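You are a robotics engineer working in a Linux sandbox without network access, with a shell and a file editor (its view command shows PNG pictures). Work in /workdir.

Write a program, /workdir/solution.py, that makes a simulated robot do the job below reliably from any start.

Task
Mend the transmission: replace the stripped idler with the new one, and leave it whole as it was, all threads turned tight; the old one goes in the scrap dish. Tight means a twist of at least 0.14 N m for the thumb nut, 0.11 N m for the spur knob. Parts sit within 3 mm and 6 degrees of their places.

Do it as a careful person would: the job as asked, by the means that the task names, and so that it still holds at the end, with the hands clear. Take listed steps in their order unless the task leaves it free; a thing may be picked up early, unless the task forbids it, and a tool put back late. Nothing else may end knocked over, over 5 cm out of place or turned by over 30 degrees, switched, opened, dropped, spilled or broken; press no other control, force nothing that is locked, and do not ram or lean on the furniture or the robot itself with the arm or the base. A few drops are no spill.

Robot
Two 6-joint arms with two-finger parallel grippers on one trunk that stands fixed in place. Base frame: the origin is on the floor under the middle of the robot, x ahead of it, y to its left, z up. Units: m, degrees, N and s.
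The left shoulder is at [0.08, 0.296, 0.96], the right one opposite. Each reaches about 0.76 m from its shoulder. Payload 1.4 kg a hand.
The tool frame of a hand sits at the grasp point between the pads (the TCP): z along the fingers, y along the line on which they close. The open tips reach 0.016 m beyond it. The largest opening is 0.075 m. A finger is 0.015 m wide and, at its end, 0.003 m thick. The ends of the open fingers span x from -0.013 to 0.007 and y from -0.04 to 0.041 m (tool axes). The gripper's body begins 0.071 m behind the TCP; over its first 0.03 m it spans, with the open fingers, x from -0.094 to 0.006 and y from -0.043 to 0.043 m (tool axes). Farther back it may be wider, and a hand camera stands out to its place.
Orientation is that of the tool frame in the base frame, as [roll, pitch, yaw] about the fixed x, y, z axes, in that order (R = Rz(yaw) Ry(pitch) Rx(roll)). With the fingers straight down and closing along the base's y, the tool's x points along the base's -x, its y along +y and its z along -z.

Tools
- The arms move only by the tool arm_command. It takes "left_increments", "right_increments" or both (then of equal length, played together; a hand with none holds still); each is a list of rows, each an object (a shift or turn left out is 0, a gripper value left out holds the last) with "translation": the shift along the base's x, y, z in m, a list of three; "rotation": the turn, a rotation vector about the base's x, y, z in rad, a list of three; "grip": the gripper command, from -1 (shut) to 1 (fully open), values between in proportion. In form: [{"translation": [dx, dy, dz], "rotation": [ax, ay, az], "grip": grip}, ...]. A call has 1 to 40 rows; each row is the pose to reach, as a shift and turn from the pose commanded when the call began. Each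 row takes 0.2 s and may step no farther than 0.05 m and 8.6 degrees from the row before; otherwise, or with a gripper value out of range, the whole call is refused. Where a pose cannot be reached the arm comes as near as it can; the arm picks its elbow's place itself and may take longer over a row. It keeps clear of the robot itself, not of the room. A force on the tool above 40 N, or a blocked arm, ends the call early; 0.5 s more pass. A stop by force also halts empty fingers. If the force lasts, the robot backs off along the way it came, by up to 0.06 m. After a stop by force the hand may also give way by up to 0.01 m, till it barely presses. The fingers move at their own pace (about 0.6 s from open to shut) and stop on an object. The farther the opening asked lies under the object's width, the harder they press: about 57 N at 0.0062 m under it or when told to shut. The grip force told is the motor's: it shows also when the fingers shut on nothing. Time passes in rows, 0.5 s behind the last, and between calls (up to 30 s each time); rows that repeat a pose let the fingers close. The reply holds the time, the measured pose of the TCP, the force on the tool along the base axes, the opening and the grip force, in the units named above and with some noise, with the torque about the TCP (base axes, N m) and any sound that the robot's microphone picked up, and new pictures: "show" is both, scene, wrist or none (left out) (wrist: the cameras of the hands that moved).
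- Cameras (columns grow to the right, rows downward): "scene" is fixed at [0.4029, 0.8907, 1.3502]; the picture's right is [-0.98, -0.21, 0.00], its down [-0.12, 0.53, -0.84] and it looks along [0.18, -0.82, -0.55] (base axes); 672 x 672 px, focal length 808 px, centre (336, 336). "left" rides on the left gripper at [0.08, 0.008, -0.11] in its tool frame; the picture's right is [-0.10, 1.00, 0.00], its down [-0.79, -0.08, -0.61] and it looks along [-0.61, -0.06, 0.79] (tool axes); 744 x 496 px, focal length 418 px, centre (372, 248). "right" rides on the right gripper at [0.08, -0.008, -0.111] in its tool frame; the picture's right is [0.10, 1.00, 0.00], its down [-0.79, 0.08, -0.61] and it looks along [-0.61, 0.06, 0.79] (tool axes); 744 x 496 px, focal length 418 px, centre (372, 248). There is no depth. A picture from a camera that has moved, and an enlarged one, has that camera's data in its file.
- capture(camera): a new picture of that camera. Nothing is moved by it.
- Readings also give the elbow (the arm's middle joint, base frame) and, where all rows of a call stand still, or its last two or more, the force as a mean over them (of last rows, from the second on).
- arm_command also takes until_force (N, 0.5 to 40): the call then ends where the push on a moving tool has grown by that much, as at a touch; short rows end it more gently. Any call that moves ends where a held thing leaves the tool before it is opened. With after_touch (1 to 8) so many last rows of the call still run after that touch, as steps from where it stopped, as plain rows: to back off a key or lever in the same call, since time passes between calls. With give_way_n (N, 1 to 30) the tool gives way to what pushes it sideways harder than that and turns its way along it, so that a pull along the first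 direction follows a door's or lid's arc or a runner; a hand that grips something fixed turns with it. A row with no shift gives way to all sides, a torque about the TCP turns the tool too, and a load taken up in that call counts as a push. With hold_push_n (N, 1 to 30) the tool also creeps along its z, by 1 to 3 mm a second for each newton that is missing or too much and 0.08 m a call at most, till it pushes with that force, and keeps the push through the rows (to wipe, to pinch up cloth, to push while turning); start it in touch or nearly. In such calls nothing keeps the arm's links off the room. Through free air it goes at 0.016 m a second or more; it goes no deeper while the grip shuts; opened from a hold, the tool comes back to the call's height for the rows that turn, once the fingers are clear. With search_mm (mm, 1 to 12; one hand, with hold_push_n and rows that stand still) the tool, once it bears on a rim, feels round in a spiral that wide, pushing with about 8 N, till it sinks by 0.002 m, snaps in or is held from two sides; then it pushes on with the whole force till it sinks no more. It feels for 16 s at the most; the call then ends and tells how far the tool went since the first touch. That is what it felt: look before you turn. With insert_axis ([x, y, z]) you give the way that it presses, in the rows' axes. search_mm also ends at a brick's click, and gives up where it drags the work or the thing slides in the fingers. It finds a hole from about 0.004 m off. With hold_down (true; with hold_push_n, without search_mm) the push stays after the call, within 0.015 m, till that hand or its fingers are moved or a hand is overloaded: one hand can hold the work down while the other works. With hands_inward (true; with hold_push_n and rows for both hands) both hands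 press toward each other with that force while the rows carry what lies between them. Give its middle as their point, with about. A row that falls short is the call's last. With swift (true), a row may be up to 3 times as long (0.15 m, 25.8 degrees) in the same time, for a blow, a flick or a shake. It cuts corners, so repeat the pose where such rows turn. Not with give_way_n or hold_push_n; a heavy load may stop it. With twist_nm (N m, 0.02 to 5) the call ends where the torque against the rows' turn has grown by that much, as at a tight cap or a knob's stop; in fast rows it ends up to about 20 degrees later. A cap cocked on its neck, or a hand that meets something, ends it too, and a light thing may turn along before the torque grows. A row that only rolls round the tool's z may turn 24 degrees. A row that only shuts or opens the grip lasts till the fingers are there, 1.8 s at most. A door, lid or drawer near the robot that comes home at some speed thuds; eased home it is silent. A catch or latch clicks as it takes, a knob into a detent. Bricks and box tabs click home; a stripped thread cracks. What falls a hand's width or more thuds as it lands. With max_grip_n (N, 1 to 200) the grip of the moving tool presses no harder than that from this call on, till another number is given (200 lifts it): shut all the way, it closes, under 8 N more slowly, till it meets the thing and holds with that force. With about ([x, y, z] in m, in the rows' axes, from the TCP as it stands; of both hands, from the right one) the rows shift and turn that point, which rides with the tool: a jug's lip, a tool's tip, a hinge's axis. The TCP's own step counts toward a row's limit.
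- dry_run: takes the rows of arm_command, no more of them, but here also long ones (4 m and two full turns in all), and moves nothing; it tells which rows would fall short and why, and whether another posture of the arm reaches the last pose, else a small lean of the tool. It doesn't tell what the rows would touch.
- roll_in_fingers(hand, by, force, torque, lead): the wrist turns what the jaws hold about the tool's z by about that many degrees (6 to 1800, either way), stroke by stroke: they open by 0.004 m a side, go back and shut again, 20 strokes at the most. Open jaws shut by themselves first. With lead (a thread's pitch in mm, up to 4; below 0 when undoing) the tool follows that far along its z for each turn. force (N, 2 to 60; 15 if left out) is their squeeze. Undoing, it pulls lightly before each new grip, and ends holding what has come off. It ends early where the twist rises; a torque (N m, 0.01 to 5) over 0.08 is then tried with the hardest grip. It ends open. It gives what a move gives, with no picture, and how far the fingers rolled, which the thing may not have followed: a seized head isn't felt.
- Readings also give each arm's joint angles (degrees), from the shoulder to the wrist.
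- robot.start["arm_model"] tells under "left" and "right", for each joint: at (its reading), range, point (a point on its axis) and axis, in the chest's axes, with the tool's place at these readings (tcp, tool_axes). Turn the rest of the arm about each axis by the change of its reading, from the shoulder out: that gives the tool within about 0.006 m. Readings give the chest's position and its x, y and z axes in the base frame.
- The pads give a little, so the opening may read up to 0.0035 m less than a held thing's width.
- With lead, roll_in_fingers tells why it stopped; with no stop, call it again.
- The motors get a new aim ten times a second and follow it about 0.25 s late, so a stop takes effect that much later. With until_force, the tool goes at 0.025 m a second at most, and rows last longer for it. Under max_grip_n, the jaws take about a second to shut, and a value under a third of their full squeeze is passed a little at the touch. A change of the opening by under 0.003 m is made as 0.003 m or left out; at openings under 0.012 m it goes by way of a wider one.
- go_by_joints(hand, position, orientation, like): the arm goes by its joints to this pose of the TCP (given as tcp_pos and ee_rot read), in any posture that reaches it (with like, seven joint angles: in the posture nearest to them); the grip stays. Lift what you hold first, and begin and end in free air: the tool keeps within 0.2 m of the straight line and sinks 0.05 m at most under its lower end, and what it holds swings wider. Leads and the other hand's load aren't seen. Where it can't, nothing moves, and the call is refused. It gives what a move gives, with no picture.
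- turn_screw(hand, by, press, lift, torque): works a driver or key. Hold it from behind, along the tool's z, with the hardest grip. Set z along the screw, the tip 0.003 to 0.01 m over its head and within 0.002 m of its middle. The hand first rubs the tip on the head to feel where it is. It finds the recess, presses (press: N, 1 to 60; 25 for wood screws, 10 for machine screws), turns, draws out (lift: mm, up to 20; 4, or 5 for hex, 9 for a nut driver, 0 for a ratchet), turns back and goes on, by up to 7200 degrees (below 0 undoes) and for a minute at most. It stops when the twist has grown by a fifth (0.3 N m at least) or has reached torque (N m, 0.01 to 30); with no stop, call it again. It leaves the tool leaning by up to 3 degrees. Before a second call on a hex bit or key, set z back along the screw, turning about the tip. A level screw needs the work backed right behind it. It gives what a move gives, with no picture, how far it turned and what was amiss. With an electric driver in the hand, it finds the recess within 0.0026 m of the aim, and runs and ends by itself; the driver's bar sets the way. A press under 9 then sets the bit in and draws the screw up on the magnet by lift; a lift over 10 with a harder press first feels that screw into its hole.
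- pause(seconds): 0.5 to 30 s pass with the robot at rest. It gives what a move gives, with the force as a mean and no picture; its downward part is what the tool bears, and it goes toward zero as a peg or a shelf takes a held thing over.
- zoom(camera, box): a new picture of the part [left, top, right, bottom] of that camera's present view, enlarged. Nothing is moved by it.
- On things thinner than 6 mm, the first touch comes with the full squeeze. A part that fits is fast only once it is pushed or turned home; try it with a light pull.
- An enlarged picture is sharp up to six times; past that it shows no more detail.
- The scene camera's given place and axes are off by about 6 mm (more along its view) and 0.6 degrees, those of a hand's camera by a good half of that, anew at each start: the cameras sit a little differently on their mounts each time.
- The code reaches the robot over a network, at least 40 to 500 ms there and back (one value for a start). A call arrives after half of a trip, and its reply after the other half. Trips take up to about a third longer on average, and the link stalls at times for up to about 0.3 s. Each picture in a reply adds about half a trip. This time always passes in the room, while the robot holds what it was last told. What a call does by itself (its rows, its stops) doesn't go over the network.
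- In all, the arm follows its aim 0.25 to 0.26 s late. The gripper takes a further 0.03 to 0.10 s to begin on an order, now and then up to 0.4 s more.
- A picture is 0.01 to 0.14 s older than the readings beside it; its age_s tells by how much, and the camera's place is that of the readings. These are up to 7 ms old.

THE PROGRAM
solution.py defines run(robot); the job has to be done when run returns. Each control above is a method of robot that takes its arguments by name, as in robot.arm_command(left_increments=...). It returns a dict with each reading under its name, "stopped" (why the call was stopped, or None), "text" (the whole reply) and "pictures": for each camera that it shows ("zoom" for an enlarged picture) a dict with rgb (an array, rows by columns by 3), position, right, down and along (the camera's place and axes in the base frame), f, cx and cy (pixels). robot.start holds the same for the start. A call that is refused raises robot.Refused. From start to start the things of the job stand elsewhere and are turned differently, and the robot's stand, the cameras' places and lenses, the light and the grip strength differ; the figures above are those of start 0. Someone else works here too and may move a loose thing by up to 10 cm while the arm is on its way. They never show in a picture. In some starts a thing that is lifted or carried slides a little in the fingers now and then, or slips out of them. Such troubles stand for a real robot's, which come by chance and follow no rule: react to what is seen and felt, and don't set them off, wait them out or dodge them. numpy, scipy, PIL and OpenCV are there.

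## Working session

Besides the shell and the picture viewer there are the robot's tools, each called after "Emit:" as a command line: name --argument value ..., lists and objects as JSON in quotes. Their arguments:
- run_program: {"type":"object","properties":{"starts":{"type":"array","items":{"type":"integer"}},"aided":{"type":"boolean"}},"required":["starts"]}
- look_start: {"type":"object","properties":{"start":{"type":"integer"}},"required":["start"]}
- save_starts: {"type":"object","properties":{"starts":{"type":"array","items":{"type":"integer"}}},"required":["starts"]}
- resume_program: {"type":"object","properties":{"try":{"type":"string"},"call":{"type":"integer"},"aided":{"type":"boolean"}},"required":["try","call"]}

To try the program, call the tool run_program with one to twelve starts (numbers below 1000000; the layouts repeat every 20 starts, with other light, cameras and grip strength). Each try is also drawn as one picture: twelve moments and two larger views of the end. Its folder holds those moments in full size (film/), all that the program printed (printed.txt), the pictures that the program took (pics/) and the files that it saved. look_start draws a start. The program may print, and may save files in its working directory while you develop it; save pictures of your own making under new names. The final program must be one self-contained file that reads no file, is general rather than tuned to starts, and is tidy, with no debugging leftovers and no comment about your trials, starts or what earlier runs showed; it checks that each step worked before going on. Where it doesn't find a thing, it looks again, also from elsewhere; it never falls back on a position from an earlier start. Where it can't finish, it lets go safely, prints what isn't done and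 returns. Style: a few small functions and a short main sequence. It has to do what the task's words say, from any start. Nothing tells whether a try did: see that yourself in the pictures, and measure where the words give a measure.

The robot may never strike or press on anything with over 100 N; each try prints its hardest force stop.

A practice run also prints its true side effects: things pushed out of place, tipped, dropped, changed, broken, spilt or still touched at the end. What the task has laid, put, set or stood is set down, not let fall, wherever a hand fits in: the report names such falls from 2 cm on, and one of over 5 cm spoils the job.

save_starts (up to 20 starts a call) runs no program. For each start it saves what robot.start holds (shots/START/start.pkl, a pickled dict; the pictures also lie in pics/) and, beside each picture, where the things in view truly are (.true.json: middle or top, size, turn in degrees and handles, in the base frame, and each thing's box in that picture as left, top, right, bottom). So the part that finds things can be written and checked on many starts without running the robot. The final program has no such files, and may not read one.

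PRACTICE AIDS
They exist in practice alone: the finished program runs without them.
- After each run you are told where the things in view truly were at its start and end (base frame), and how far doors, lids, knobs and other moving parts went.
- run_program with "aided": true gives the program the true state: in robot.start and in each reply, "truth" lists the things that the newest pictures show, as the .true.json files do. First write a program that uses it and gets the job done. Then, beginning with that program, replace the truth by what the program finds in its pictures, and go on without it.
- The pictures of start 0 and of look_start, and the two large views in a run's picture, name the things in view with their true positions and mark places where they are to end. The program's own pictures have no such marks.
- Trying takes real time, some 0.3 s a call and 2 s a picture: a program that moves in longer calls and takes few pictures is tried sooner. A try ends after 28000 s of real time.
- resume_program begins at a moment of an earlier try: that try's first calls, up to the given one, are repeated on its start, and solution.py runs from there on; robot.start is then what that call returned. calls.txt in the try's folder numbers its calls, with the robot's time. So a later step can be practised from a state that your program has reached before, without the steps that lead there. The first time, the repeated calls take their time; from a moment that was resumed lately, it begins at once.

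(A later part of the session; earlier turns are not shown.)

```bash
cd /workdir; python3 -c "
import pickle,json
import numpy as np, cv2
ims=[]
for s in range(20):
    d=pickle.load(open(f'shots/{s}/start.pkl','rb'))
    th={}
    for c in ['scene','left','right']:
        t=json.load(open(f'shots/{s}/pics/000_{c}.true.json'))
        for o in t['things']: th[o['name']]=o
    f=lambda n: (th[n]['centre'][:2],th[n]['yaw']) if n in th else None
    print(s,'cov',f('transmission cover'),'idl',f('idler'),'dish',f('scrap dish'),'leaf',f('leaflet'), [k for k in th if k not in ['transmission cover','idler','scrap dish','leaflet','spur gear','thumb nut','spur knob','gear scrap']])
    im=d['pictures']['scene']['rgb'].copy()
    cv2.putText(im,str(s),(10,40),0,1.3,(255,255,0),3)
    ims.append(cv2.resize(im,(400,400),interpolation=cv2.INTER_AREA))
m=np.vstack([np.hstack(ims[i*5:i*5+5]) for i in range(4)])
cv2.imwrite('pics/all_scene.png',m[...,::-1])
"
```

```text
0 cov ([0.56, 0.202], -90.0) idl ([0.559, 0.036], 127.0) dish ([0.528, -0.086], -138.0) leaf None []
1 cov ([0.41, 0.102], -90.0) idl ([0.286, 0.04], -134.0) dish ([0.442, -0.207], -76.0) leaf None []
2 cov ([0.51, 0.102], -90.0) idl ([0.333, -0.038], -23.0) dish ([0.525, -0.21], -91.0) leaf None []
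3 cov ([0.51, 0.202], -90.0) idl ([0.337, 0.302], -113.0) dish ([0.498, -0.032], 52.0) leaf None []
4 cov ([0.41, 0.102], -90.0) idl ([0.442, -0.056], 21.0) dish ([0.579, -0.105], -120.0) leaf ([0.68, 0.211], -84.0) []
5 cov ([0.46, 0.252], -90.0) idl ([0.53, 0.12], -153.0) dish ([0.54, -0.082], -63.0) leaf None []
6 cov ([0.41, 0.102], -90.0) idl ([0.305, -0.043], -52.0) dish ([0.469, -0.237], -57.0) leaf ([0.615, 0.226], -88.0) []
7 cov ([0.36, 0.152], -90.0) idl ([0.324, -0.003], 34.0) dish ([0.462, -0.045], -99.0) leaf ([0.639, 0.17], -87.0) []
8 cov ([0.41, 0.202], -90.0) idl ([0.283, 0.011], 175.0) dish ([0.4, 0.007], -24.0) leaf ([0.627, 0.219], -85.0) []
9 cov ([0.41, 0.202], -90.0) idl ([0.394, 0.073], -170.0) dish ([0.357, -0.076], 175.0) leaf ([0.653, 0.194], -89.0) []
10 cov ([0.51, 0.052], -90.0) idl ([0.545, -0.096], -59.0) dish ([0.534, -0.265], -66.0) leaf None []
11 cov ([0.56, 0.152], -90.0) idl ([0.611, -0.005], -132.0) dish ([0.501, -0.125], -103.0) leaf None []
12 cov ([0.41, 0.202], -90.0) idl ([0.247, 0.083], -60.0) dish ([0.389, -0.059], -88.0) leaf None []
13 cov ([0.51, 0.052], -90.0) idl ([0.301, 0.028], -29.0) dish ([0.392, -0.148], -89.0) leaf ([0.709, 0.022], -78.0) []
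14 cov ([0.51, 0.202], -90.0) idl ([0.485, -0.082], -120.0) dish None leaf None []
15 cov ([0.41, 0.252], -90.0) idl ([0.319, 0.121], 6.0) dish ([0.341, -0.007], -100.0) leaf ([0.669, 0.292], -109.0) []
16 cov ([0.51, 0.202], -90.0) idl ([0.637, 0.087], -51.0) dish ([0.422, -0.015], -148.0) leaf None []
17 cov ([0.41, 0.152], -90.0) idl ([0.475, -0.024], 135.0) dish ([0.33, -0.097], -86.0) leaf None []
18 cov ([0.46, 0.202], -90.0) idl ([0.467, -0.032], -162.0) dish ([0.306, 0.076], 54.0) leaf None []
19 cov ([0.36, 0.152], -90.0) idl ([0.495, 0.158], -149.0) dish ([0.337, -0.056], 111.0) leaf ([0.642, 0.23], -94.0) []
```

View /workdir/pics/all_scene.png

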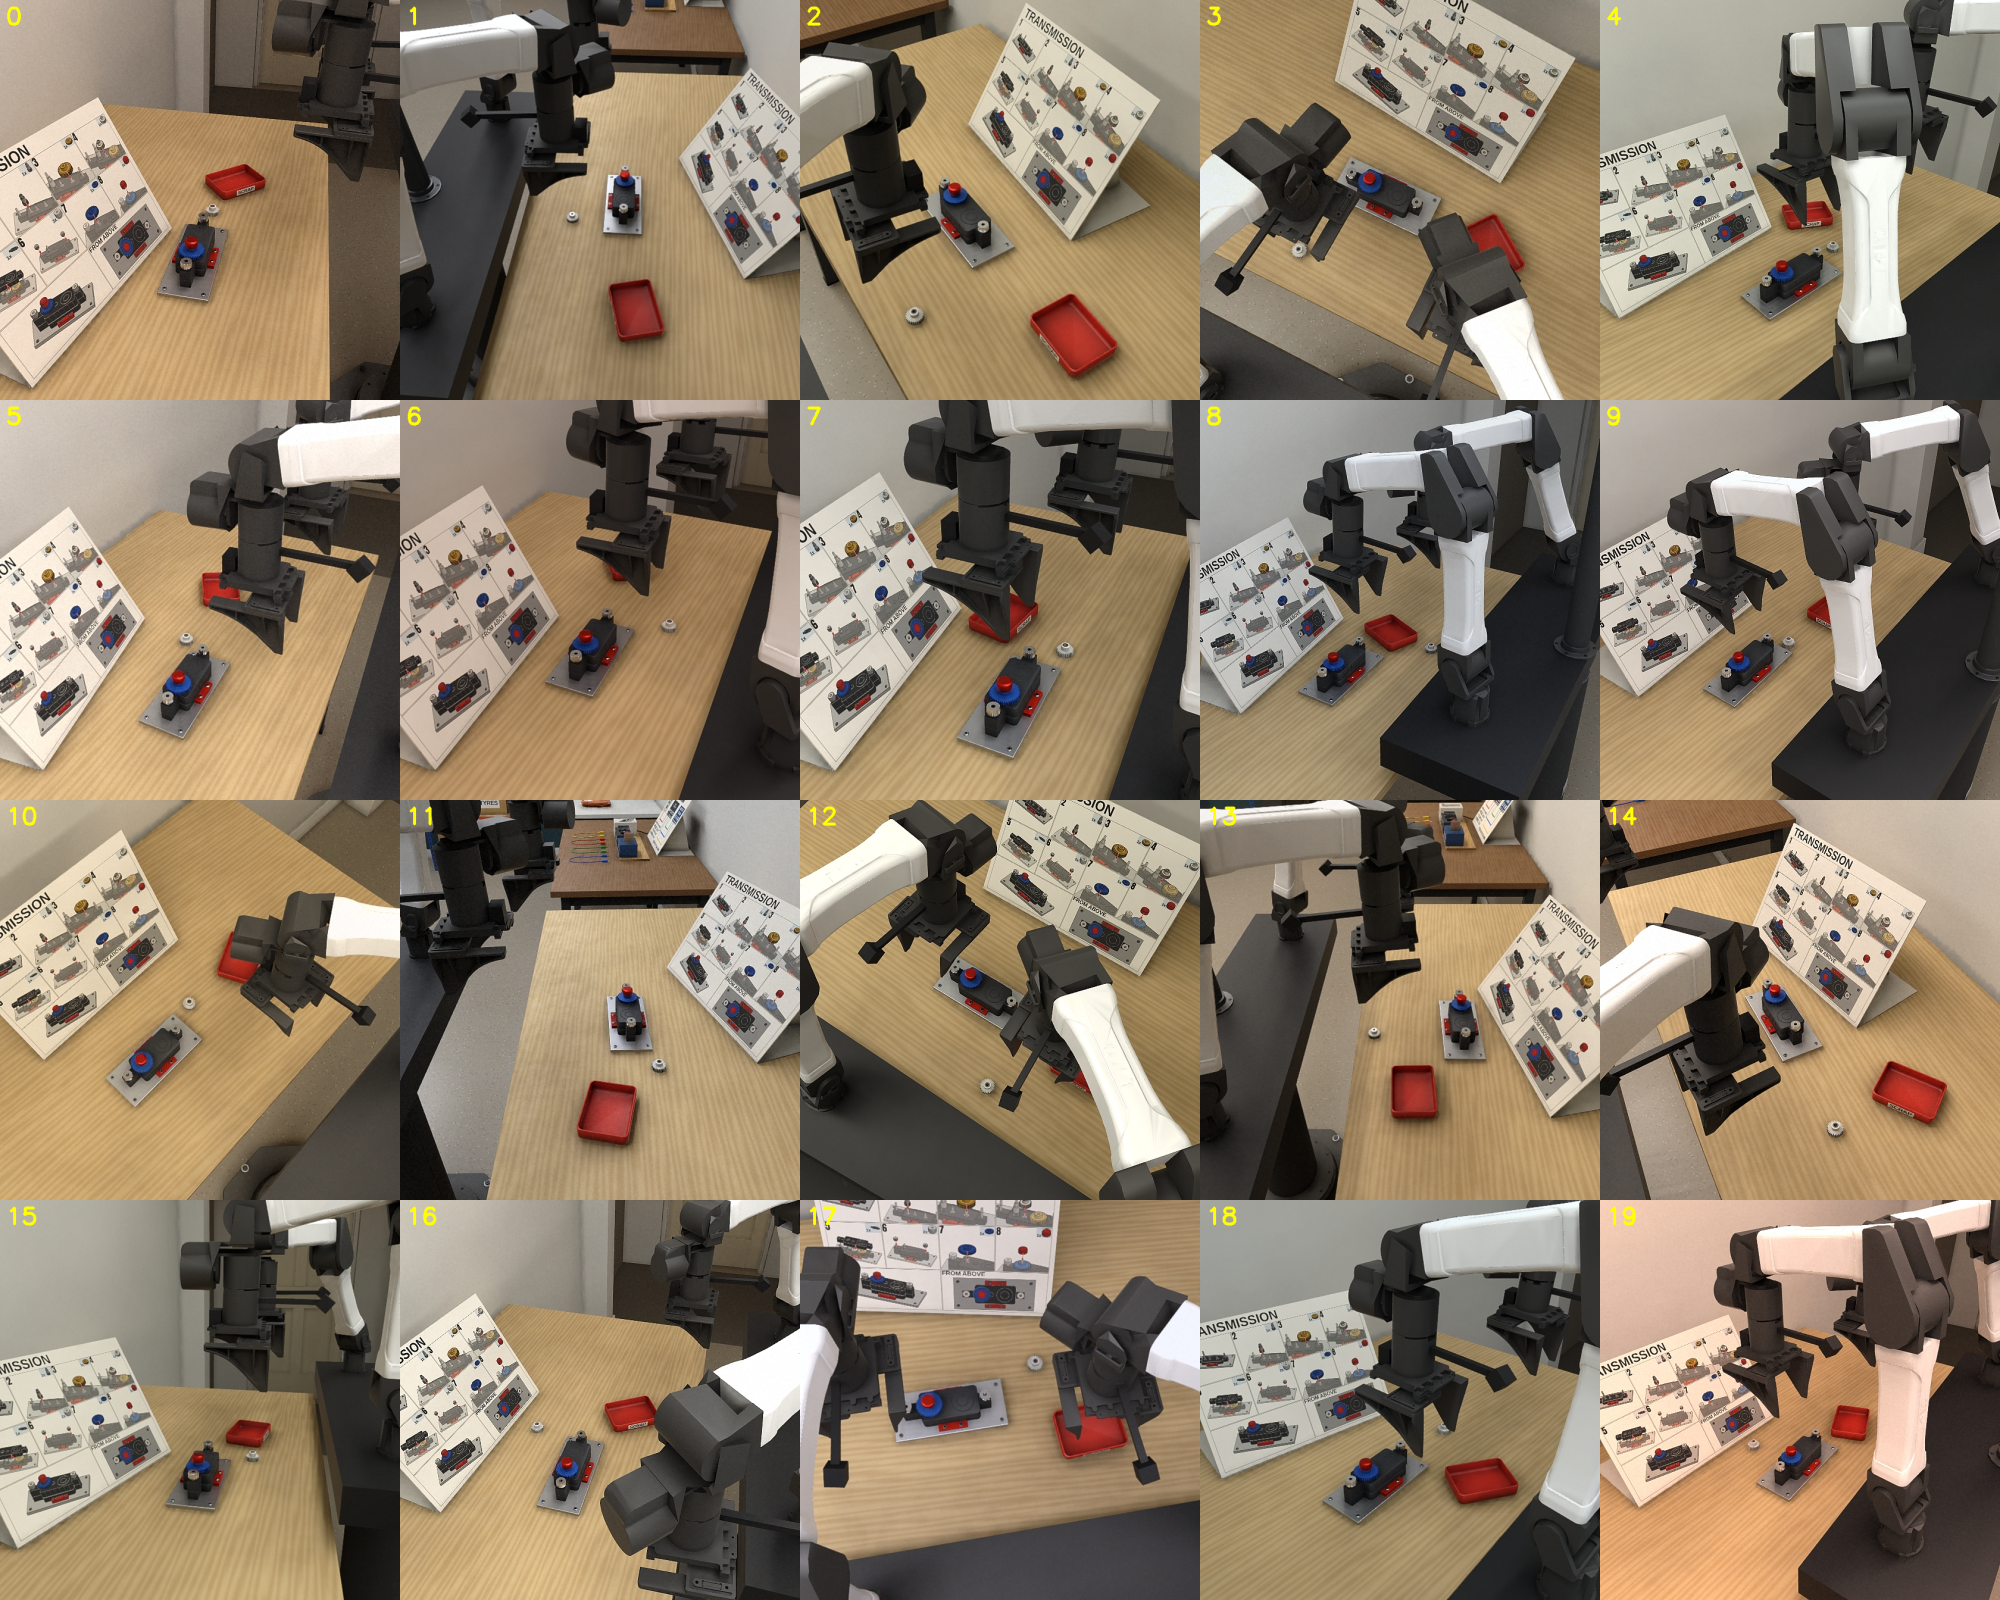

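```bash
cd /workdir; cat > solution.py <<'EOF'
import numpy as np
def run(robot):
    print(robot.start.get('truth'))
    for b in [(300,0,620,320),(340,20,480,160),(430,70,570,210),(470,130,610,270),(300,110,440,250),(380,170,520,310),(400,240,540,380),(200,280,370,450),(160,500,230,570)]:
        r=robot.zoom(camera='scene',box=list(b))
        print(r['text'], {k:v for k,v in r['pictures']['zoom'].items() if k!='rgb'}, r['pictures']['zoom']['rgb'].shape)
EOF
```

```text
(no output)
```

Emit:
run_program --starts '[2]' --aided true

```text
start 2: the program ran to its end; ended at 1 s after 9 calls; force stops 0; side effects: none; picture: runs/002_start2/film.png
truly, at the start (base frame, m): idler middle [0.333, -0.038, 0.749], turned -23.0 degrees; transmission cover middle [0.51, 0.102, 0.775], turned -90.0 degrees; spur gear middle [0.51, 0.132, 0.796], turned -90.0 degrees; thumb nut middle [0.51, 0.172, 0.793], turned -90.0 degrees; thumb nut middle [0.51, 0.032, 0.793], turned -90.0 degrees; spur knob middle [0.51, 0.132, 0.81], turned -90.0 degrees; gear scrap top [0.525, -0.21, 0.744], turned -91.0 degrees; scrap dish middle [0.525, -0.21, 0.752], turned -91.0 degrees
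truly, at the end (base frame, m): idler middle [0.333, -0.038, 0.749], turned -23.0 degrees; transmission cover middle [0.51, 0.102, 0.775], turned -90.0 degrees; spur gear middle [0.51, 0.132, 0.796], turned -90.0 degrees; thumb nut middle [0.51, 0.172, 0.793], turned -90.0 degrees; thumb nut middle [0.51, 0.032, 0.793], turned -90.0 degrees; spur knob middle [0.51, 0.132, 0.81], turned -90.0 degrees; gear scrap top [0.525, -0.21, 0.744], turned -91.0 degrees; scrap dish middle [0.525, -0.21, 0.752], turned -91.0 degrees
ng': array([ 0.4031,  0.6018, -0.6895]), 'f': 1938.6, 'cx': 75.6, 'cy': 705.6, 'age_s': 0.05} (672, 672, 3)
4.80 times; it has an f, cx and cy of its own {'position': array([ 0.1684, -0.5561,  1.5167]), 'right': array([ 0.8308, -0.5565,  0.    ]), 'down': array([-0.3837, -0.5729, -0.7243]), 'along': array([ 0.4031,  0.6018, -0.6895]), 'f': 4431.1, 'cx': -19.2, 'cy': 1516.8, 'age_s': 0.03} (672, 672, 3)
4.80 times; it has an f, cx and cy of its own {'position': array([ 0.1684, -0.5561,  1.5167]), 'right': array([ 0.8308, -0.5565,  0.    ]), 'down': array([-0.3837, -0.5729, -0.7243]), 'along': array([ 0.4031,  0.6018, -0.6895]), 'f': 4431.1, 'cx': -451.2, 'cy': 1276.8, 'age_s': 0.053} (672, 672, 3)
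4.80 times; it has an f, cx and cy of its own {'position': array([ 0.1684, -0.5561,  1.5167]), 'right': array([ 0.8308, -0.5565,  0.    ]), 'down': array([-0.3837, -0.5729, -0.7243]), 'along': array([ 0.4031,  0.6018, -0.6895]), 'f': 4431.1, 'cx': -643.2, 'cy': 988.8, 'age_s': 0.033} (672, 672, 3)
4.80 times; it has an f, cx and cy of its own {'position': array([ 0.1684, -0.5561,  1.5167]), 'right': array([ 0.8308, -0.5565,  0.    ]), 'down': array([-0.3837, -0.5729, -0.7243]), 'along': array([ 0.4031,  0.6018, -0.6895]), 'f': 4431.1, 'cx': 172.8, 'cy': 1084.8, 'age_s': 0.033} (672, 672, 3)
4.80 times; it has an f, cx and cy of its own {'position': array([ 0.1684, -0.5561,  1.5167]), 'right': array([ 0.8308, -0.5565,  0.    ]), 'down': array([-0.3837, -0.5729, -0.7243]), 'along': array([ 0.4031,  0.6018, -0.6895]), 'f': 4431.1, 'cx': -211.2, 'cy': 796.8, 'age_s': 0.023} (672, 672, 3)
4.80 times; it has an f, cx and cy of its own {'position': array([ 0.1684, -0.5561,  1.5167]), 'right': array([ 0.8308, -0.5565,  0.    ]), 'down': array([-0.3837, -0.5729, -0.7243]), 'along': array([ 0.4031,  0.6018, -0.6895]), 'f': 4431.1, 'cx': -307.2, 'cy': 460.8, 'age_s': 0.036} (672, 672, 3)
3.95 times; it has an f, cx and cy of its own {'position': array([ 0.1684, -0.5561,  1.5167]), 'right': array([ 0.8308, -0.5565,  0.    ]), 'down': array([-0.3837, -0.5729, -0.7243]), 'along': array([ 0.4031,  0.6018, -0.6895]), 'f': 3649.2, 'cx': 537.6, 'cy': 221.4, 'age_s': 0.026} (672, 672, 3)
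9.60 times; it has an f, cx and cy of its own {'position': array([ 0.1684, -0.5561,  1.5167]), 'right': array([ 0.8308, -0.5565,  0.    ]), 'down': array([-0.3837, -0.5729, -0.7243]), 'along': array([ 0.4031,  0.6018, -0.6895]), 'f': 8862.3, 'cx': 1689.6, 'cy': -1574.4, 'age_s': 0.05} (672, 672, 3)
```

```bash
cd /workdir; ls -R runs | head -60; cat runs/002_start2/calls.txt; head -c 3000 runs/002_start2/printed.txt
```

```text
runs:
002_start2

runs/002_start2:
calls.txt
film
film.png
pics
printed.txt
solution.py

runs/002_start2/film:
00_0s.png
01_0s.png
02_0s.png
03_0s.png
04_0s.png
05_0s.png
06_1s.png
07_1s.png
08_1s.png
09_1s.png
10_1s.png
11_1s.png

runs/002_start2/pics:
000_left.json
000_left.png
000_right.json
000_right.png
000_scene.json
000_scene.png
001_zoom.json
001_zoom.png
002_zoom.json
002_zoom.png
003_zoom.json
003_zoom.png
004_zoom.json
004_zoom.png
005_zoom.json
005_zoom.png
006_zoom.json
006_zoom.png
007_zoom.json
007_zoom.png
008_zoom.json
008_zoom.png
009_zoom.json
009_zoom.png
1 0.1 s zoom
2 0.1 s zoom
3 0.2 s zoom
4 0.3 s zoom
5 0.4 s zoom
6 0.5 s zoom
7 0.6 s zoom
8 0.7 s zoom
9 0.8 s zoom
[{'name': 'idler', 'centre': [0.333, -0.038, 0.749], 'size': [0.027, 0.027, 0.019], 'yaw': -23.0, 'tilt': 0, 'foot_top_z': [0.74, 0.759]}, {'name': 'transmission cover', 'centre': [0.51, 0.102, 0.775], 'size': [0.16, 0.055, 0.021], 'yaw': -90.0, 'tilt': 0, 'foot_top_z': [0.765, 0.786]}, {'name': 'spur gear', 'centre': [0.51, 0.132, 0.796], 'size': [0.046, 0.046, 0.014], 'yaw': -90.0, 'tilt': 0, 'foot_top_z': [0.789, 0.803]}, {'name': 'thumb nut', 'centre': [0.51, 0.172, 0.793], 'size': [0.02, 0.02, 0.015], 'yaw': -90.0, 'tilt': 0, 'foot_top_z': [0.786, 0.801]}, {'name': 'thumb nut', 'centre': [0.51, 0.032, 0.793], 'size': [0.02, 0.02, 0.015], 'yaw': -90.0, 'tilt':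 0, 'foot_top_z': [0.786, 0.801]}, {'name': 'spur knob', 'centre': [0.51, 0.132, 0.81], 'size': [0.024, 0.024, 0.014], 'yaw': -90.0, 'tilt': 0, 'foot_top_z': [0.803, 0.817]}, {'name': 'gear scrap', 'top': [0.525, -0.21, 0.744], 'size': [0.114, 0.084], 'yaw': -91.0}, {'name': 'scrap dish', 'centre': [0.525, -0.21, 0.752], 'size': [0.12, 0.09, 0.025], 'yaw': -91.0, 'tilt': 0, 'foot_top_z': [0.74, 0.765]}]
2.10 times; it has an f, cx and cy of its own {'position': array([ 0.1684, -0.5561,  1.5167]), 'right': array([ 0.8308, -0.5565,  0.    ]), 'down': array([-0.3837, -0.5729, -0.7243]), 'along': array([ 0.4031,  0.6018, -0.6895]), 'f': 1938.6, 'cx': 75.6, 'cy': 705.6, 'age_s': 0.05} (672, 672, 3)
4.80 times; it has an f, cx and cy of its own {'position': array([ 0.1684, -0.5561,  1.5167]), 'right': array([ 0.8308, -0.5565,  0.    ]), 'down': array([-0.3837, -0.5729, -0.7243]), 'along': array([ 0.4031,  0.6018, -0.6895]), 'f': 4431.1, 'cx': -19.2, 'cy': 1516.8, 'age_s': 0.03} (672, 672, 3)
4.80 times; it has an f, cx and cy of its own {'position': array([ 0.1684, -0.5561,  1.5167]), 'right': array([ 0.8308, -0.5565,  0.    ]), 'down': array([-0.3837, -0.5729, -0.7243]), 'along': array([ 0.4031,  0.6018, -0.6895]), 'f': 4431.1, 'cx': -451.2, 'cy': 1276.8, 'age_s': 0.053} (672, 672, 3)
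4.80 times; it has an f, cx and cy of its own {'position': array([ 0.1684, -0.5561,  1.5167]), 'right': array([ 0.8308, -0.5565,  0.    ]), 'down': array([-0.3837, -0.5729, -0.7243]), 'along': array([ 0.4031,  0.6018, -0.6895]), 'f': 4431.1, 'cx': -643.2, 'cy': 988.8, 'age_s': 0.033} (672, 672, 3)
4.80 times; it has an f, cx and cy of its own {'position': array([ 0.1684, -0.5561,  1.5167]), 'right': array([ 0.8308, -0.5565,  0.    ]), 'down': array([-0.3837, -0.5729, -0.7243]), 'along': array([ 0.4031,  0.6018, -0.6895]), 'f': 4431.1, 'cx': 172.8, 'cy': 1084.8, 'age_s': 0.033} (672, 672, 3)
4.80 times; it has an f, cx and cy of its own {'position': array([ 0.1684, -0.5561,  1.5167]), 'right': array([ 0.8308, -0.5565,  0.    ]), 'down': array([-0.3837, -0.5729, -0.7243]), 'along': array([ 0.4031,  0.6018, -0.6895]), 'f': 4431.1, 'cx': -211.2, 'cy': 796.8, 'age_s': 0.023} (672, 672, 3)
4.80 times; it has an f, cx and cy of its own {'position': array([ 0.1684, -0.5561,  1.5167]), 'right': array([ 0.8308, -0.5565,  
```

```bash
cd /workdir; cat > mont.py <<'EOF'
import sys, cv2, numpy as np
def mont(files,out,cols=2,w=None):
    ims=[cv2.imread(f) if isinstance(f,str) else f for f in files]
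    if w: ims=[cv2.resize(i,(w,int(i.shape[0]*w/i.shape[1])),interpolation=cv2.INTER_AREA) for i in ims]
    H=max(i.shape[0] for i in ims); W=max(i.shape[1] for i in ims)
    rows=(len(ims)+cols-1)//cols
    m=np.zeros((rows*H,cols*W,3),np.uint8)
    for k,i in enumerate(ims):
        i=i.copy()
        if isinstance(files[k],str): cv2.putText(i,files[k].split('/')[-1][:-4],(5,18),0,0.55,(0,255,255),2)
        m[k//cols*H:k//cols*H+i.shape[0],k%cols*W:k%cols*W+i.shape[1]]=i
    cv2.imwrite(out,m)
if __name__=='__main__':
    mont(sys.argv[4:],sys.argv[1],int(sys.argv[2]),int(sys.argv[3]) or None)
EOF
python3 mont.py pics/m.png 3 0 runs/002_start2/pics/00[1-9]_zoom.png
```

```text
(no output)
```

View /workdir/pics/m.png

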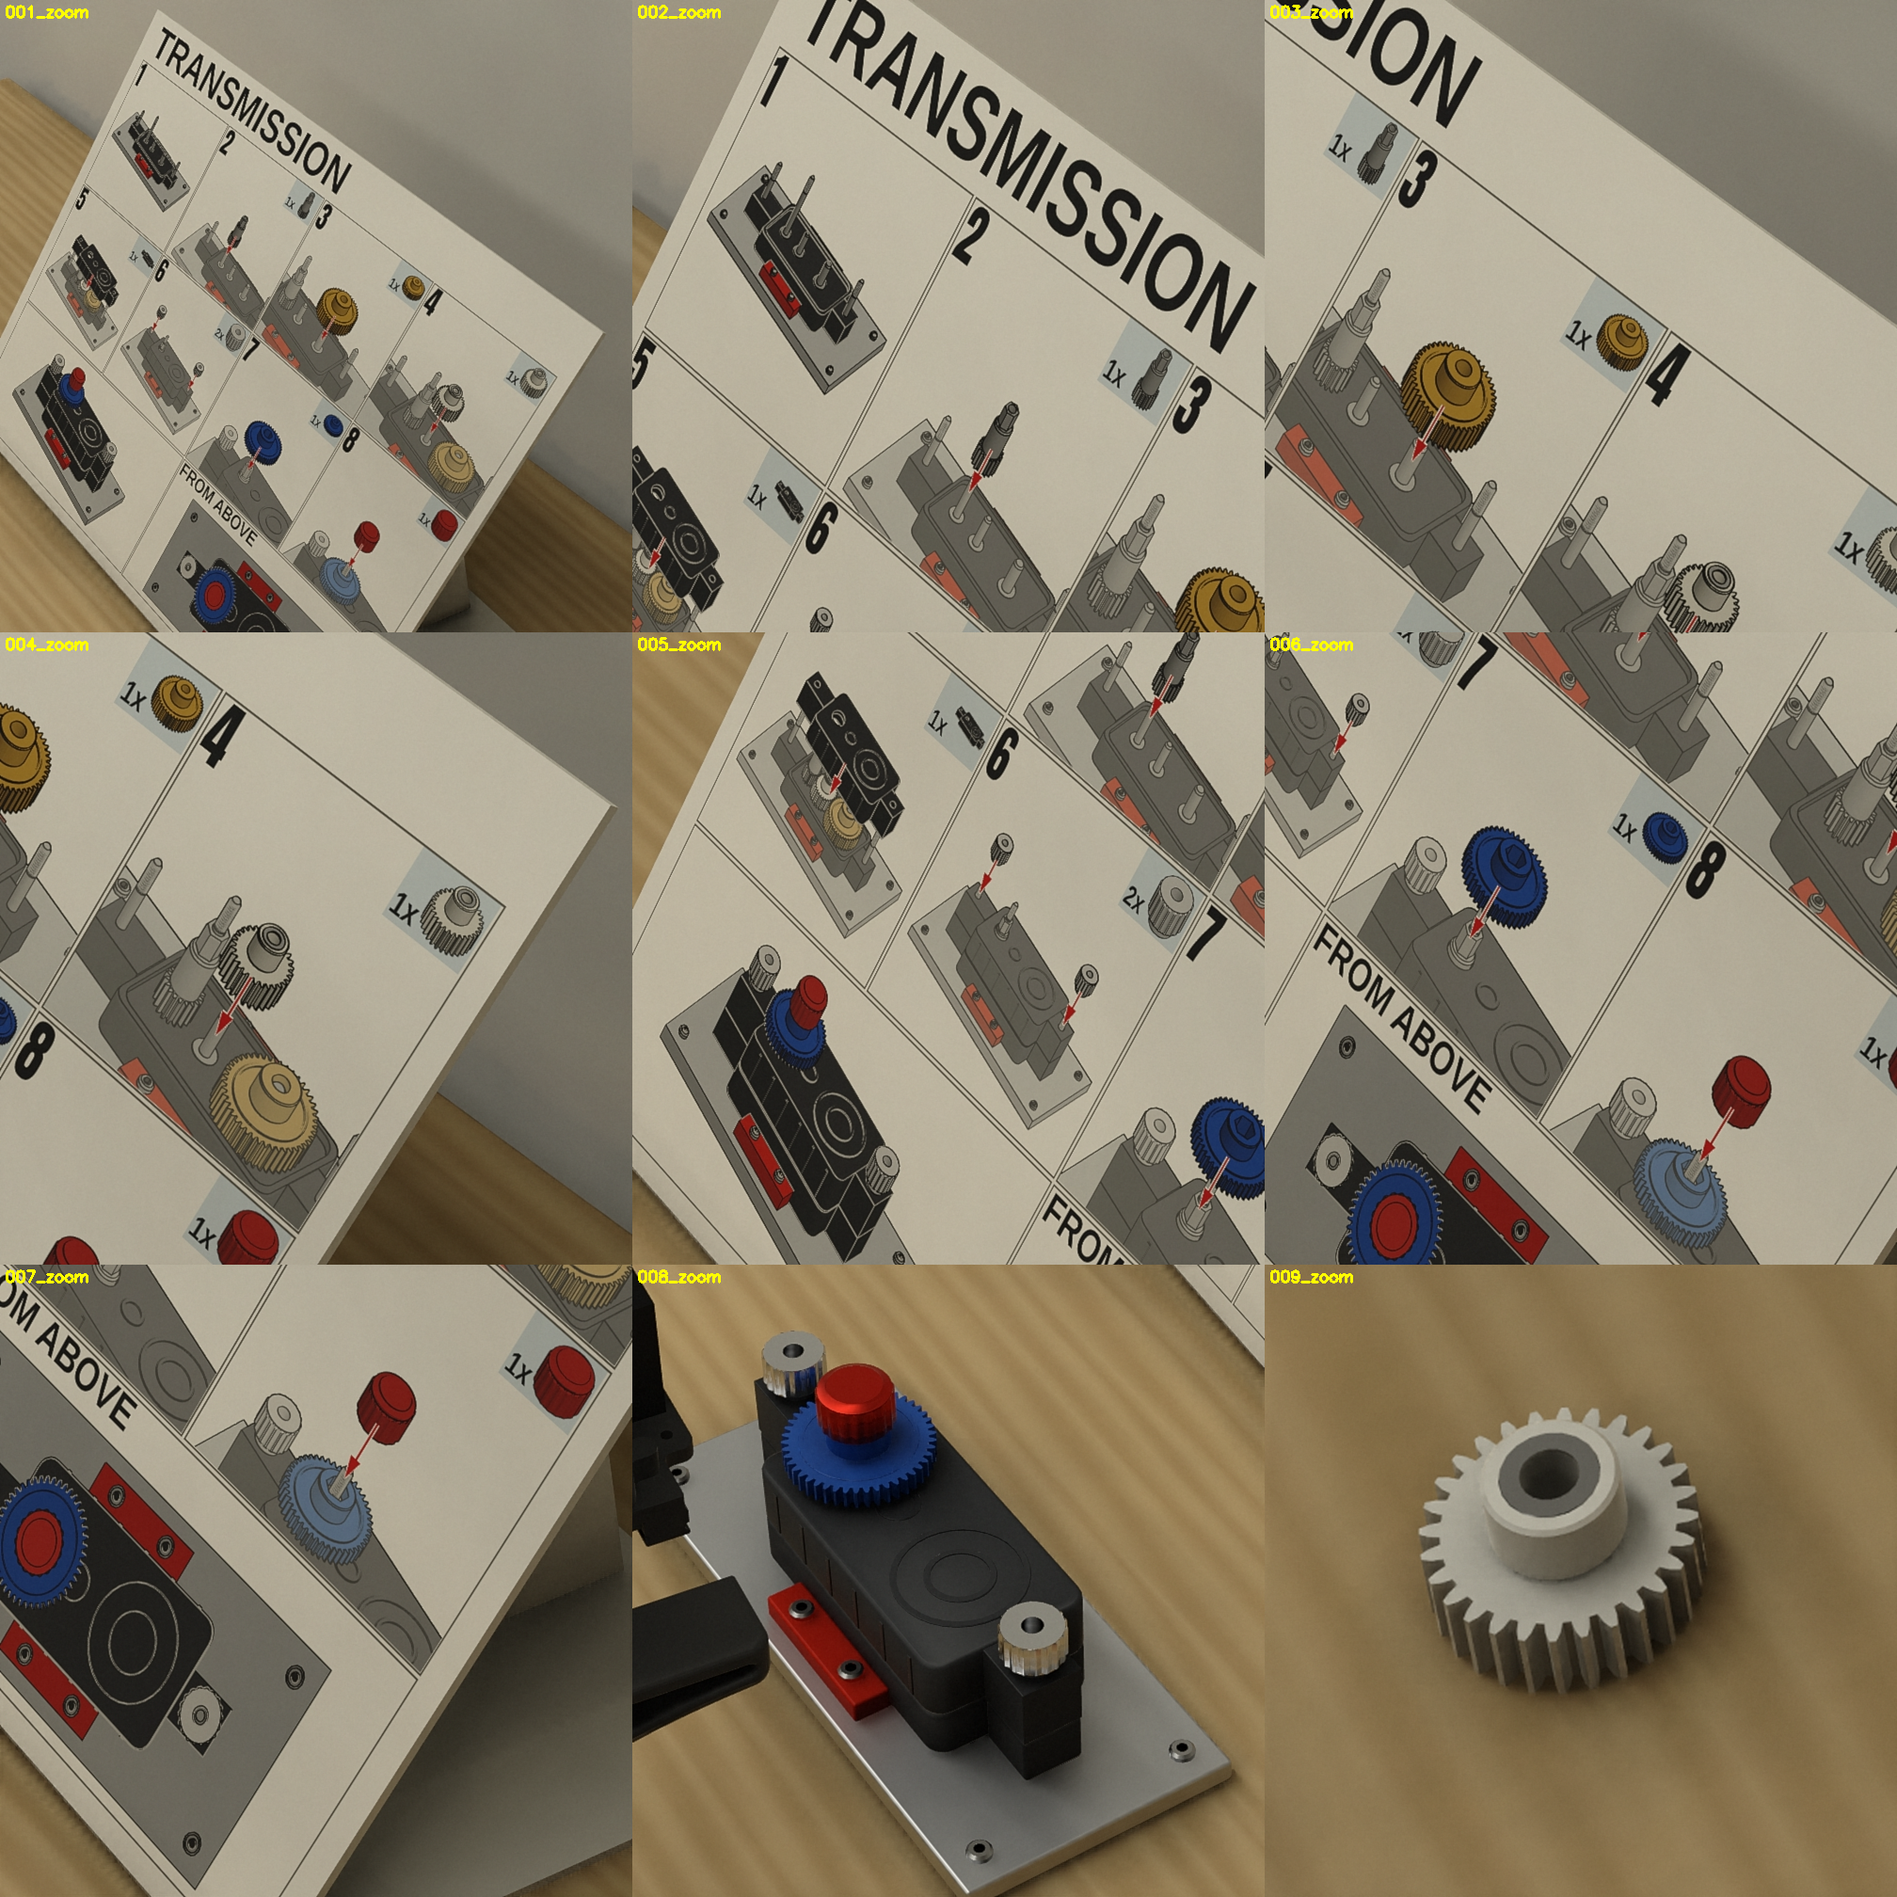

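```bash
cd /workdir; cat > kin.py <<'EOF'
import numpy as np, pickle
from scipy.spatial.transform import Rotation as Rot
from scipy.optimize import least_squares
class Kin:
    def __init__(s,start,side):
        m=start['arm_model'][side]; k=[0,1,3,4,5,6]
        s.q0=np.radians(np.array(m['at'])[k]); s.rng=np.radians(np.array(m['range'])[k])
        s.pt=np.array(m['point'])[k]+start['chest position']; ax=np.array(m['axis'])[k]; s.ax=ax/np.linalg.norm(ax,axis=1)[:,None]
        s.p=np.array(m['tcp'])+start['chest position']; s.R=Rot.from_matrix(np.array(m['tool_axes']).T).as_matrix()
    def fk(s,q):
        p=s.p.copy();R=s.R.copy()
        for i in range(5,-1,-1):
            Q=Rot.from_rotvec(s.ax[i]*(q[i]-s.q0[i])).as_matrix()
            p=s.pt[i]+Q@(p-s.pt[i]);R=Q@R
        return p,R
    def ik(s,p,R,q=None):
        def f(q):
            a,B=s.fk(q); return np.r_[a-p,0.2*Rot.from_matrix(B@R.T).as_rotvec()]
        q=np.clip(s.q0 if q is None else q,s.rng[:,0]+1e-3,s.rng[:,1]-1e-3)
        r=least_squares(f,q,bounds=(s.rng[:,0],s.rng[:,1]))
        return r.x,np.linalg.norm(r.fun)
DOWN=np.diag([-1.,1,-1])
def ori(yaw,pitch=0):
    return Rot.from_euler('z',yaw,degrees=True).as_matrix()@Rot.from_euler('y',-pitch,degrees=True).as_matrix()@DOWN
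if __name__=='__main__':
    d=pickle.load(open('shots/0/start.pkl','rb'))
    for side in ['left','right']:
      K=Kin(d,side)
      for xy in [(0.56,0.272),(0.56,0.132),(0.56,0.082),(0.51,-0.018),(0.51,0.122),(0.51,0.032),(0.41,0.032),(0.36,0.222),(0.46,0.322)]:
        out=[]
        for yaw in range(-150,151,30):
            q,e=K.ik(np.array([*xy,0.797]),ori(yaw))
            out.append(f'{np.degrees(q[2]):4.0f}' if e<5e-4 else f' x{e*1000:2.0f}' if e<0.099 else '  --')
        print(side,xy,' '.join(out))
    K=Kin(d,'left')
    for xy in [(0.56,0.272),(0.56,0.132),(0.56,0.082),(0.51,-0.018)]:
        for pitch in (10,20,30):
            out=[]
            for yaw in range(-90,91,30):
                q,e=K.ik(np.array([*xy,0.797]),ori(yaw,pitch))
                out.append(f'{np.degrees(q[2]):4.0f}' if e<5e-4 else f' x{e*1000:2.0f}' if e<0.099 else '  --')
            print(xy,pitch,' '.join(out))
    for s in range(20):
        d=pickle.load(open(f'shots/{s}/start.pkl','rb')); print(s,d['chest position'],d['arm_model']['left']['point'][0],d['arm_model']['right']['point'][0])
EOF
python3 kin.py
```

```text
left (0.56, 0.272)  x75   63   49   28  x 6  x 9  x 5   34   53  x 2  x95
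left (0.56, 0.132)  x29   36  x 8  x20  x26  x25  x17  x 5   42  x51   --
left (0.56, 0.082)  x14  x 7  x22  x32  x38  x35  x27  x14   21  x68   --
left (0.51, -0.018)  x 2  x17  x30  x39  x41  x36  x25  x11  x10   --   --
left (0.51, 0.122)  x18   65   52   38   26   30   44   58   70  x58   --
left (0.51, 0.032)   51   28  x11  x21  x24  x20  x10   30   51  x89   --
left (0.41, 0.032)   87   79   70   64   62   66   74   83  x13   --   --
left (0.36, 0.222)  x27  125  119  114  111  111  114  119  125  x25   --
left (0.46, 0.322)  x86  103   96   89   83   80   82   87   95  102  x68
right (0.56, 0.272)   --   --   --   --   --   --   --   --   --   --   --
right (0.56, 0.132)   --   --  x75  x78  x92   --   --   --   --  x88  x74
right (0.56, 0.082)   --   --  x52  x60  x74  x85  x90  x88  x80  x67  x52
right (0.51, -0.018)   --  x93   47  x 1  x14  x25  x29  x26  x16  x 3   44
right (0.51, 0.122)   --   --  x55  x49  x63  x75  x82  x82  x74  x62  x47
right (0.51, 0.032)   --   --  x15  x16  x30  x41  x46  x44  x36  x22  x 8
right (0.41, 0.032)   --   --  x33   67   55   41   29   30   43   56   68
right (0.36, 0.222)   --   --  x96  x32  x46  x60  x70  x74  x70  x60  x46
right (0.46, 0.322)   --   --   --   --   --   --   --   --   --   --   --
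(0.56, 0.272) 10   52   51   51   51   51   52   52
(0.56, 0.272) 20   53   65   72   74   71   63   50
(0.56, 0.272) 30   52   75   87   91   85   71   45
(0.56, 0.132) 10   23   21   20   21   22   24   26
(0.56, 0.132) 20   41   55   61   60   53   36  x 8
(0.56, 0.132) 30   50   71   80   79   68   41  x19
(0.56, 0.082) 10  x10  x11  x11  x11  x10  x10  x 9
(0.56, 0.082) 20   18   44   50   47   35  x 7  x21
(0.56, 0.082) 30   42   65   73   70   55  x 6  x34
(0.51, -0.018) 10  x14  x14  x14  x14  x14  x13  x23
(0.51, -0.018) 20   25   43   46   39  x 3  x16  x40
(0.51, -0.018) 30   50   67   71   63   38  x21  x57
0 [-0.0, -0.0002, 0.9598] [0.06, 0.3, -0.0409] [0.06, -0.3, -0.0409]
1 [0.0, 0.0, 0.96] [0.06, 0.3, -0.0409] [0.06, -0.3, -0.0409]
2 [-0.0, 0.0001, 0.9601] [0.06, 0.3, -0.0409] [0.06, -0.3, -0.0409]
3 [0.0002, -0.0, 0.9598] [0.06, 0.3, -0.0409] [0.06, -0.3, -0.0409]
4 [-0.0001, -0.0001, 0.9598] [0.06, 0.3, -0.0409] [0.06, -0.3, -0.0409]
5 [-0.0, -0.0, 0.9599] [0.06, 0.3, -0.0409] [0.06, -0.3, -0.0409]
6 [0.0, -0.0001, 0.96] [0.06, 0.3, -0.0409] [0.06, -0.3, -0.0409]
7 [-0.0002, 0.0001, 0.96] [0.06, 0.3, -0.0409] [0.06, -0.3, -0.0409]
8 [-0.0001, -0.0, 0.96] [0.06, 0.3, -0.0409] [0.06, -0.3, -0.0409]
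9 [0.0, -0.0, 0.9599] [0.06, 0.3, -0.0409] [0.06, -0.3, -0.0409]
10 [-0.0001, -0.0, 0.96] [0.06, 0.3, -0.0409] [0.06, -0.3, -0.0409]
11 [-0.0001, 0.0001, 0.96] [0.06, 0.3, -0.0409] [0.06, -0.3, -0.0409]
12 [-0.0003, 0.0, 0.9599] [0.06, 0.3, -0.0409] [0.06, -0.3, -0.0409]
13 [0.0002, -0.0, 0.96] [0.06, 0.3, -0.0409] [0.06, -0.3, -0.0409]
14 [0.0002, 0.0001, 0.9599] [0.06, 0.3, -0.0409] [0.06, -0.3, -0.0409]
15 [-0.0, -0.0001, 0.9599] [0.06, 0.3, -0.0409] [0.06, -0.3, -0.0409]
16 [0.0001, 0.0001, 0.9599] [0.06, 0.3, -0.0409] [0.06, -0.3, -0.0409]
17 [0.0, 0.0001, 0.9601] [0.06, 0.3, -0.0409] [0.06, -0.3, -0.0409]
18 [-0.0, 0.0001, 0.9599] [0.06, 0.3, -0.0409] [0.06, -0.3, -0.0409]
19 [0.0002, 0.0001, 0.9601] [0.06, 0.3, -0.0409] [0.06, -0.3, -0.0409]
```

```bash
cd /workdir; mkdir -p dev; cat > dev/lib0.py <<'EOF'
import numpy as np, pickle, time
from scipy.spatial.transform import Rotation as Rot
np.set_printoptions(precision=4,suppress=True,linewidth=160)
DOWN=np.diag([-1.,1,-1])
def ori(yaw,pitch=0):
    return Rot.from_euler('z',yaw,degrees=True).as_matrix()@Rot.from_euler('y',-pitch,degrees=True).as_matrix()@DOWN
def rv(R): return Rot.from_matrix(R).as_rotvec()
def mat(v): return Rot.from_rotvec(v).as_matrix()
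LOG=[]
class Arm:
    def __init__(s,robot,side):
        s.robot=robot;s.side=side;s.take(robot.start);s.cp=s.p.copy();s.cR=s.R.copy()
    def take(s,r):
        s.r=r
        s.p=np.array(r[s.side+'_tcp_pos']);s.R=Rot.from_euler('xyz',r[s.side+'_ee_rot'],degrees=True).as_matrix()
        s.F=np.array(r[s.side+'_wrist_force']);s.T=np.array(r[s.side+'_ft_torque']);s.w=r[s.side+'_grip_width'];s.q=np.array(r[s.side+'_joint angles'])[[0,1,3,4,5,6]]
    def rows(s,rows,**k):
        r=s.robot.arm_command(**{s.side+'_increments':rows},**k); s.take(r)
        l=rows[-1]; s.cp=s.cp+np.array(l.get('translation',[0,0,0])); s.cR=mat(l.get('rotation',[0,0,0]))@s.cR
        LOG.append(dict(rows=rows,k=k,cp=s.cp,cR=s.cR,r={a:b for a,b in r.items() if a!='pictures'}))
        return r
    def step(s,d,w=(0,0,0),grip=None,v=0.04,n=1,hold=0,**k):
        d=np.array(d,float);w=np.array(w,float)
        n=max(n,int(np.ceil(max(np.linalg.norm(d)/v,np.linalg.norm(w)/0.14))))
        rows=[dict(translation=list(d*min(i+1,n)/n),rotation=list(w*min(i+1,n)/n)) for i in range(n+hold)]
        if grip is not None:
            for r in rows:r['grip']=grip
        return s.rows(rows,**k)
    def cmd(s,p,R,**k): return s.step(np.array(p)-s.cp,rv(R@s.cR.T),**k)
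    def show(s,tag=''):
        print(tag,'t',s.r['t'],'p',s.p,'err mm',np.round((s.p-s.cp)*1e3,1),'rot',np.round(np.degrees(rv(s.R@s.cR.T)),1),'F',s.F,'T',s.T,'w',s.w,'q',s.q,s.r['stopped'] or '')
def save(): pickle.dump(LOG,open('log.pkl','wb'))
EOF
cat > dev/e1.py <<'EOF'
def run(robot):
    T={t['name']:t for t in robot.start['truth']}
    c=np.array(T['transmission cover']['centre'])
    A=Arm(robot,'left')
    r=A.cmd(c+[0,0,0.14],ori(0,0),show='both'); A.show('a'); print(r['text']); print(r.keys())
    for off,yaw,pitch in [((0.0,0,0.10),0,20),((0.04,0,0.10),0,0),((0,0.07,0.07),0,20),((0,0.07,0.07),-45,20),((0,0.07,0.07),40,20),((0,-0.07,0.07),40,20),((0,-0.07,0.07),-60,20),((0,-0.07,0.07),0,20)]:
        A.cmd(c+off,ori(yaw,pitch),show='wrist'); A.show('m')
    r=robot.pause(seconds=2);A.take(r);A.show('pause');print(r['text'])
    for ax in range(3):
        for sg in (1,-1):
            for i in range(6):
                d=np.zeros(3);d[ax]=sg*0.002
                A.step(d);A.show(f'{ax} {sg}')
    for g in (0,-0.4,-1):
        A.step([0,0,0],grip=g,show='wrist');A.show('grip')
    save()
EOF
cat dev/lib0.py dev/e1.py > solution.py
```

```text
(no output)
```

Emit:
run_program --starts '[9]' --aided true

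```text
start 9: the program ran to its end; ended at 58 s after 49 calls; force stops 0; side effects: none; picture: runs/003_start9/film.png
truly, at the start (base frame, m): idler middle [0.394, 0.073, 0.749], turned -170.0 degrees; transmission cover middle [0.41, 0.202, 0.775], turned -90.0 degrees; spur gear middle [0.41, 0.232, 0.796], turned -90.0 degrees; thumb nut middle [0.41, 0.272, 0.793], turned -90.0 degrees; thumb nut middle [0.41, 0.132, 0.793], turned -90.0 degrees; spur knob middle [0.41, 0.232, 0.81], turned -90.0 degrees; gear scrap top [0.357, -0.076, 0.744], turned 175.0 degrees; scrap dish middle [0.357, -0.076, 0.752], turned 175.0 degrees; leaflet middle [0.653, 0.194, 0.873], turned -89.0 degrees
truly, at the end (base frame, m): idler middle [0.394, 0.073, 0.749], turned -170.0 degrees; transmission cover middle [0.41, 0.202, 0.775], turned -90.0 degrees; spur gear middle [0.41, 0.232, 0.796], turned -90.0 degrees; thumb nut middle [0.41, 0.272, 0.793], turned -90.0 degrees; thumb nut middle [0.41, 0.132, 0.793], turned -90.0 degrees; spur knob middle [0.41, 0.232, 0.81], turned -90.0 degrees; gear scrap top [0.357, -0.076, 0.744], turned 175.0 degrees; scrap dish middle [0.357, -0.076, 0.752], turned 175.0 degrees; leaflet middle [0.653, 0.194, 0.873], turned -89.0 degrees
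 [1.3 0.2 1.5] rot [-0.3 -0.2 -0.2] F [-1.5  2.3 -1.1] T [-0.03 -0.04 -0.05] w 0.075 q [ 26.5  23.5 106.7  31.5  98.6  24.9] 
2 1 t 44.9 p [0.4111 0.1326 0.8485] err mm [ 1.1  0.6 -0.5] rot [-0.2 -0.1 -0.2] F [-1.4  1.2  0.4] T [-0.07 -0.04 -0.01] w 0.075 q [ 26.5  23.5 106.7  31.6  98.6  24.9] 
2 1 t 45.8 p [0.4103 0.1324 0.8496] err mm [ 0.3  0.4 -1.4] rot [-0.1  0.1 -0.2] F [-1.  -0.4 -0.2] T [-0.06  0.   -0.03] w 0.075 q [ 26.5  23.5 106.4  32.1  98.6  24.9] 
2 1 t 46.8 p [0.4093 0.1331 0.8498] err mm [-0.7  1.1 -3.2] rot [ 0.   0.4 -0.2] F [-0.2  0.6 -1.6] T [-0.03 -0.04 -0.02] w 0.075 q [ 26.5  23.5 106.2  32.6  98.6  24.9] 
2 1 t 47.6 p [0.4103 0.1334 0.8515] err mm [ 0.3  1.4 -3.5] rot [0.  0.4 0. ] F [ 2.3 -1.8 -0.6] T [0.04 0.03 0.03] w 0.075 q [ 26.4  23.4 105.9  33.   98.5  25. ] 
2 1 t 48.6 p [0.4085 0.1325 0.8532] err mm [-1.5  0.5 -3.8] rot [ 0.1  0.5 -0.2] F [ 2.3 -0.7 -3.4] T [-0.1  -0.1  -0.05] w 0.075 q [ 26.6  23.1 105.9  33.4  98.6  25.1] 
2 -1 t 49.5 p [0.4091 0.1328 0.8527] err mm [-0.9  0.8 -2.3] rot [ 0.1  0.5 -0.2] F [-0.5  0.  -0.6] T [ 0.   -0.02 -0.02] w 0.075 q [ 26.5  23.2 105.9  33.3  98.6  25. ] 
2 -1 t 50.4 p [0.4098 0.1325 0.8527] err mm [-0.2  0.5 -0.3] rot [ 0.   0.3 -0.2] F [0.5 0.9 0.6] T [-0.01  0.03  0.02] w 0.075 q [ 26.5  23.2 105.9  33.1  98.6  25. ] 
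2 -1 t 51.3 p [0.4092 0.132  0.8516] err mm [-0.8  0.   0.6] rot [-0.1  0.3 -0.2] F [ 0.2 -0.6  1. ] T [ 0.    0.08 -0.04] w 0.075 q [ 26.6  23.2 106.1  32.8  98.6  25.1] 
2 -1 t 52.2 p [0.4108 0.1324 0.8517] err mm [0.8 0.4 2.7] rot [-0.2  0.  -0.2] F [ 3.1 -1.7  1.1] T [0.04 0.13 0.01] w 0.075 q [ 26.5  23.3 106.2  32.5  98.6  25. ] 
2 -1 t 53.1 p [0.4104 0.1323 0.8495] err mm [0.4 0.3 2.5] rot [-0.2 -0.  -0.1] F [-2.3  1.5  0.9] T [ 0.02  0.14 -0.02] w 0.075 q [ 26.5  23.4 106.5  32.   98.6  25. ] 
2 -1 t 54.0 p [0.4104 0.1319 0.8479] err mm [ 0.4 -0.1  2.9] rot [-0.2  0.  -0.2] F [-0.1 -0.2  0.6] T [ 0.02  0.04 -0.04] w 0.075 q [ 26.6  23.6 106.7  31.6  98.6  25.1] 
grip t 55.1 p [0.4099 0.1325 0.8464] err mm [-0.1  0.5  1.4] rot [-0.3  0.  -0.2] F [-0.4  0.3  0.9] T [ 0.03  0.04 -0.01] w 0.038 q [ 26.5  23.6 107.   31.2  98.5  25. ] 
grip t 56.4 p [0.4102 0.1326 0.8464] err mm [0.2 0.6 1.4] rot [-0.3 -0.1 -0.1] F [-0.6 -0.3  0.9] T [0.05 0.03 0.02] w 0.023 q [ 26.5  23.6 107.1  31.2  98.5  25. ] 
grip t 57.6 p [0.4102 0.1326 0.8464] err mm [0.2 0.6 1.4] rot [-0.3 -0.1 -0.1] F [ 0.9  0.  -0.4] T [-0.01 -0.04 -0.02] w 0.0 q [ 26.5  23.6 107.1  31.2  98.5  25. ]
```

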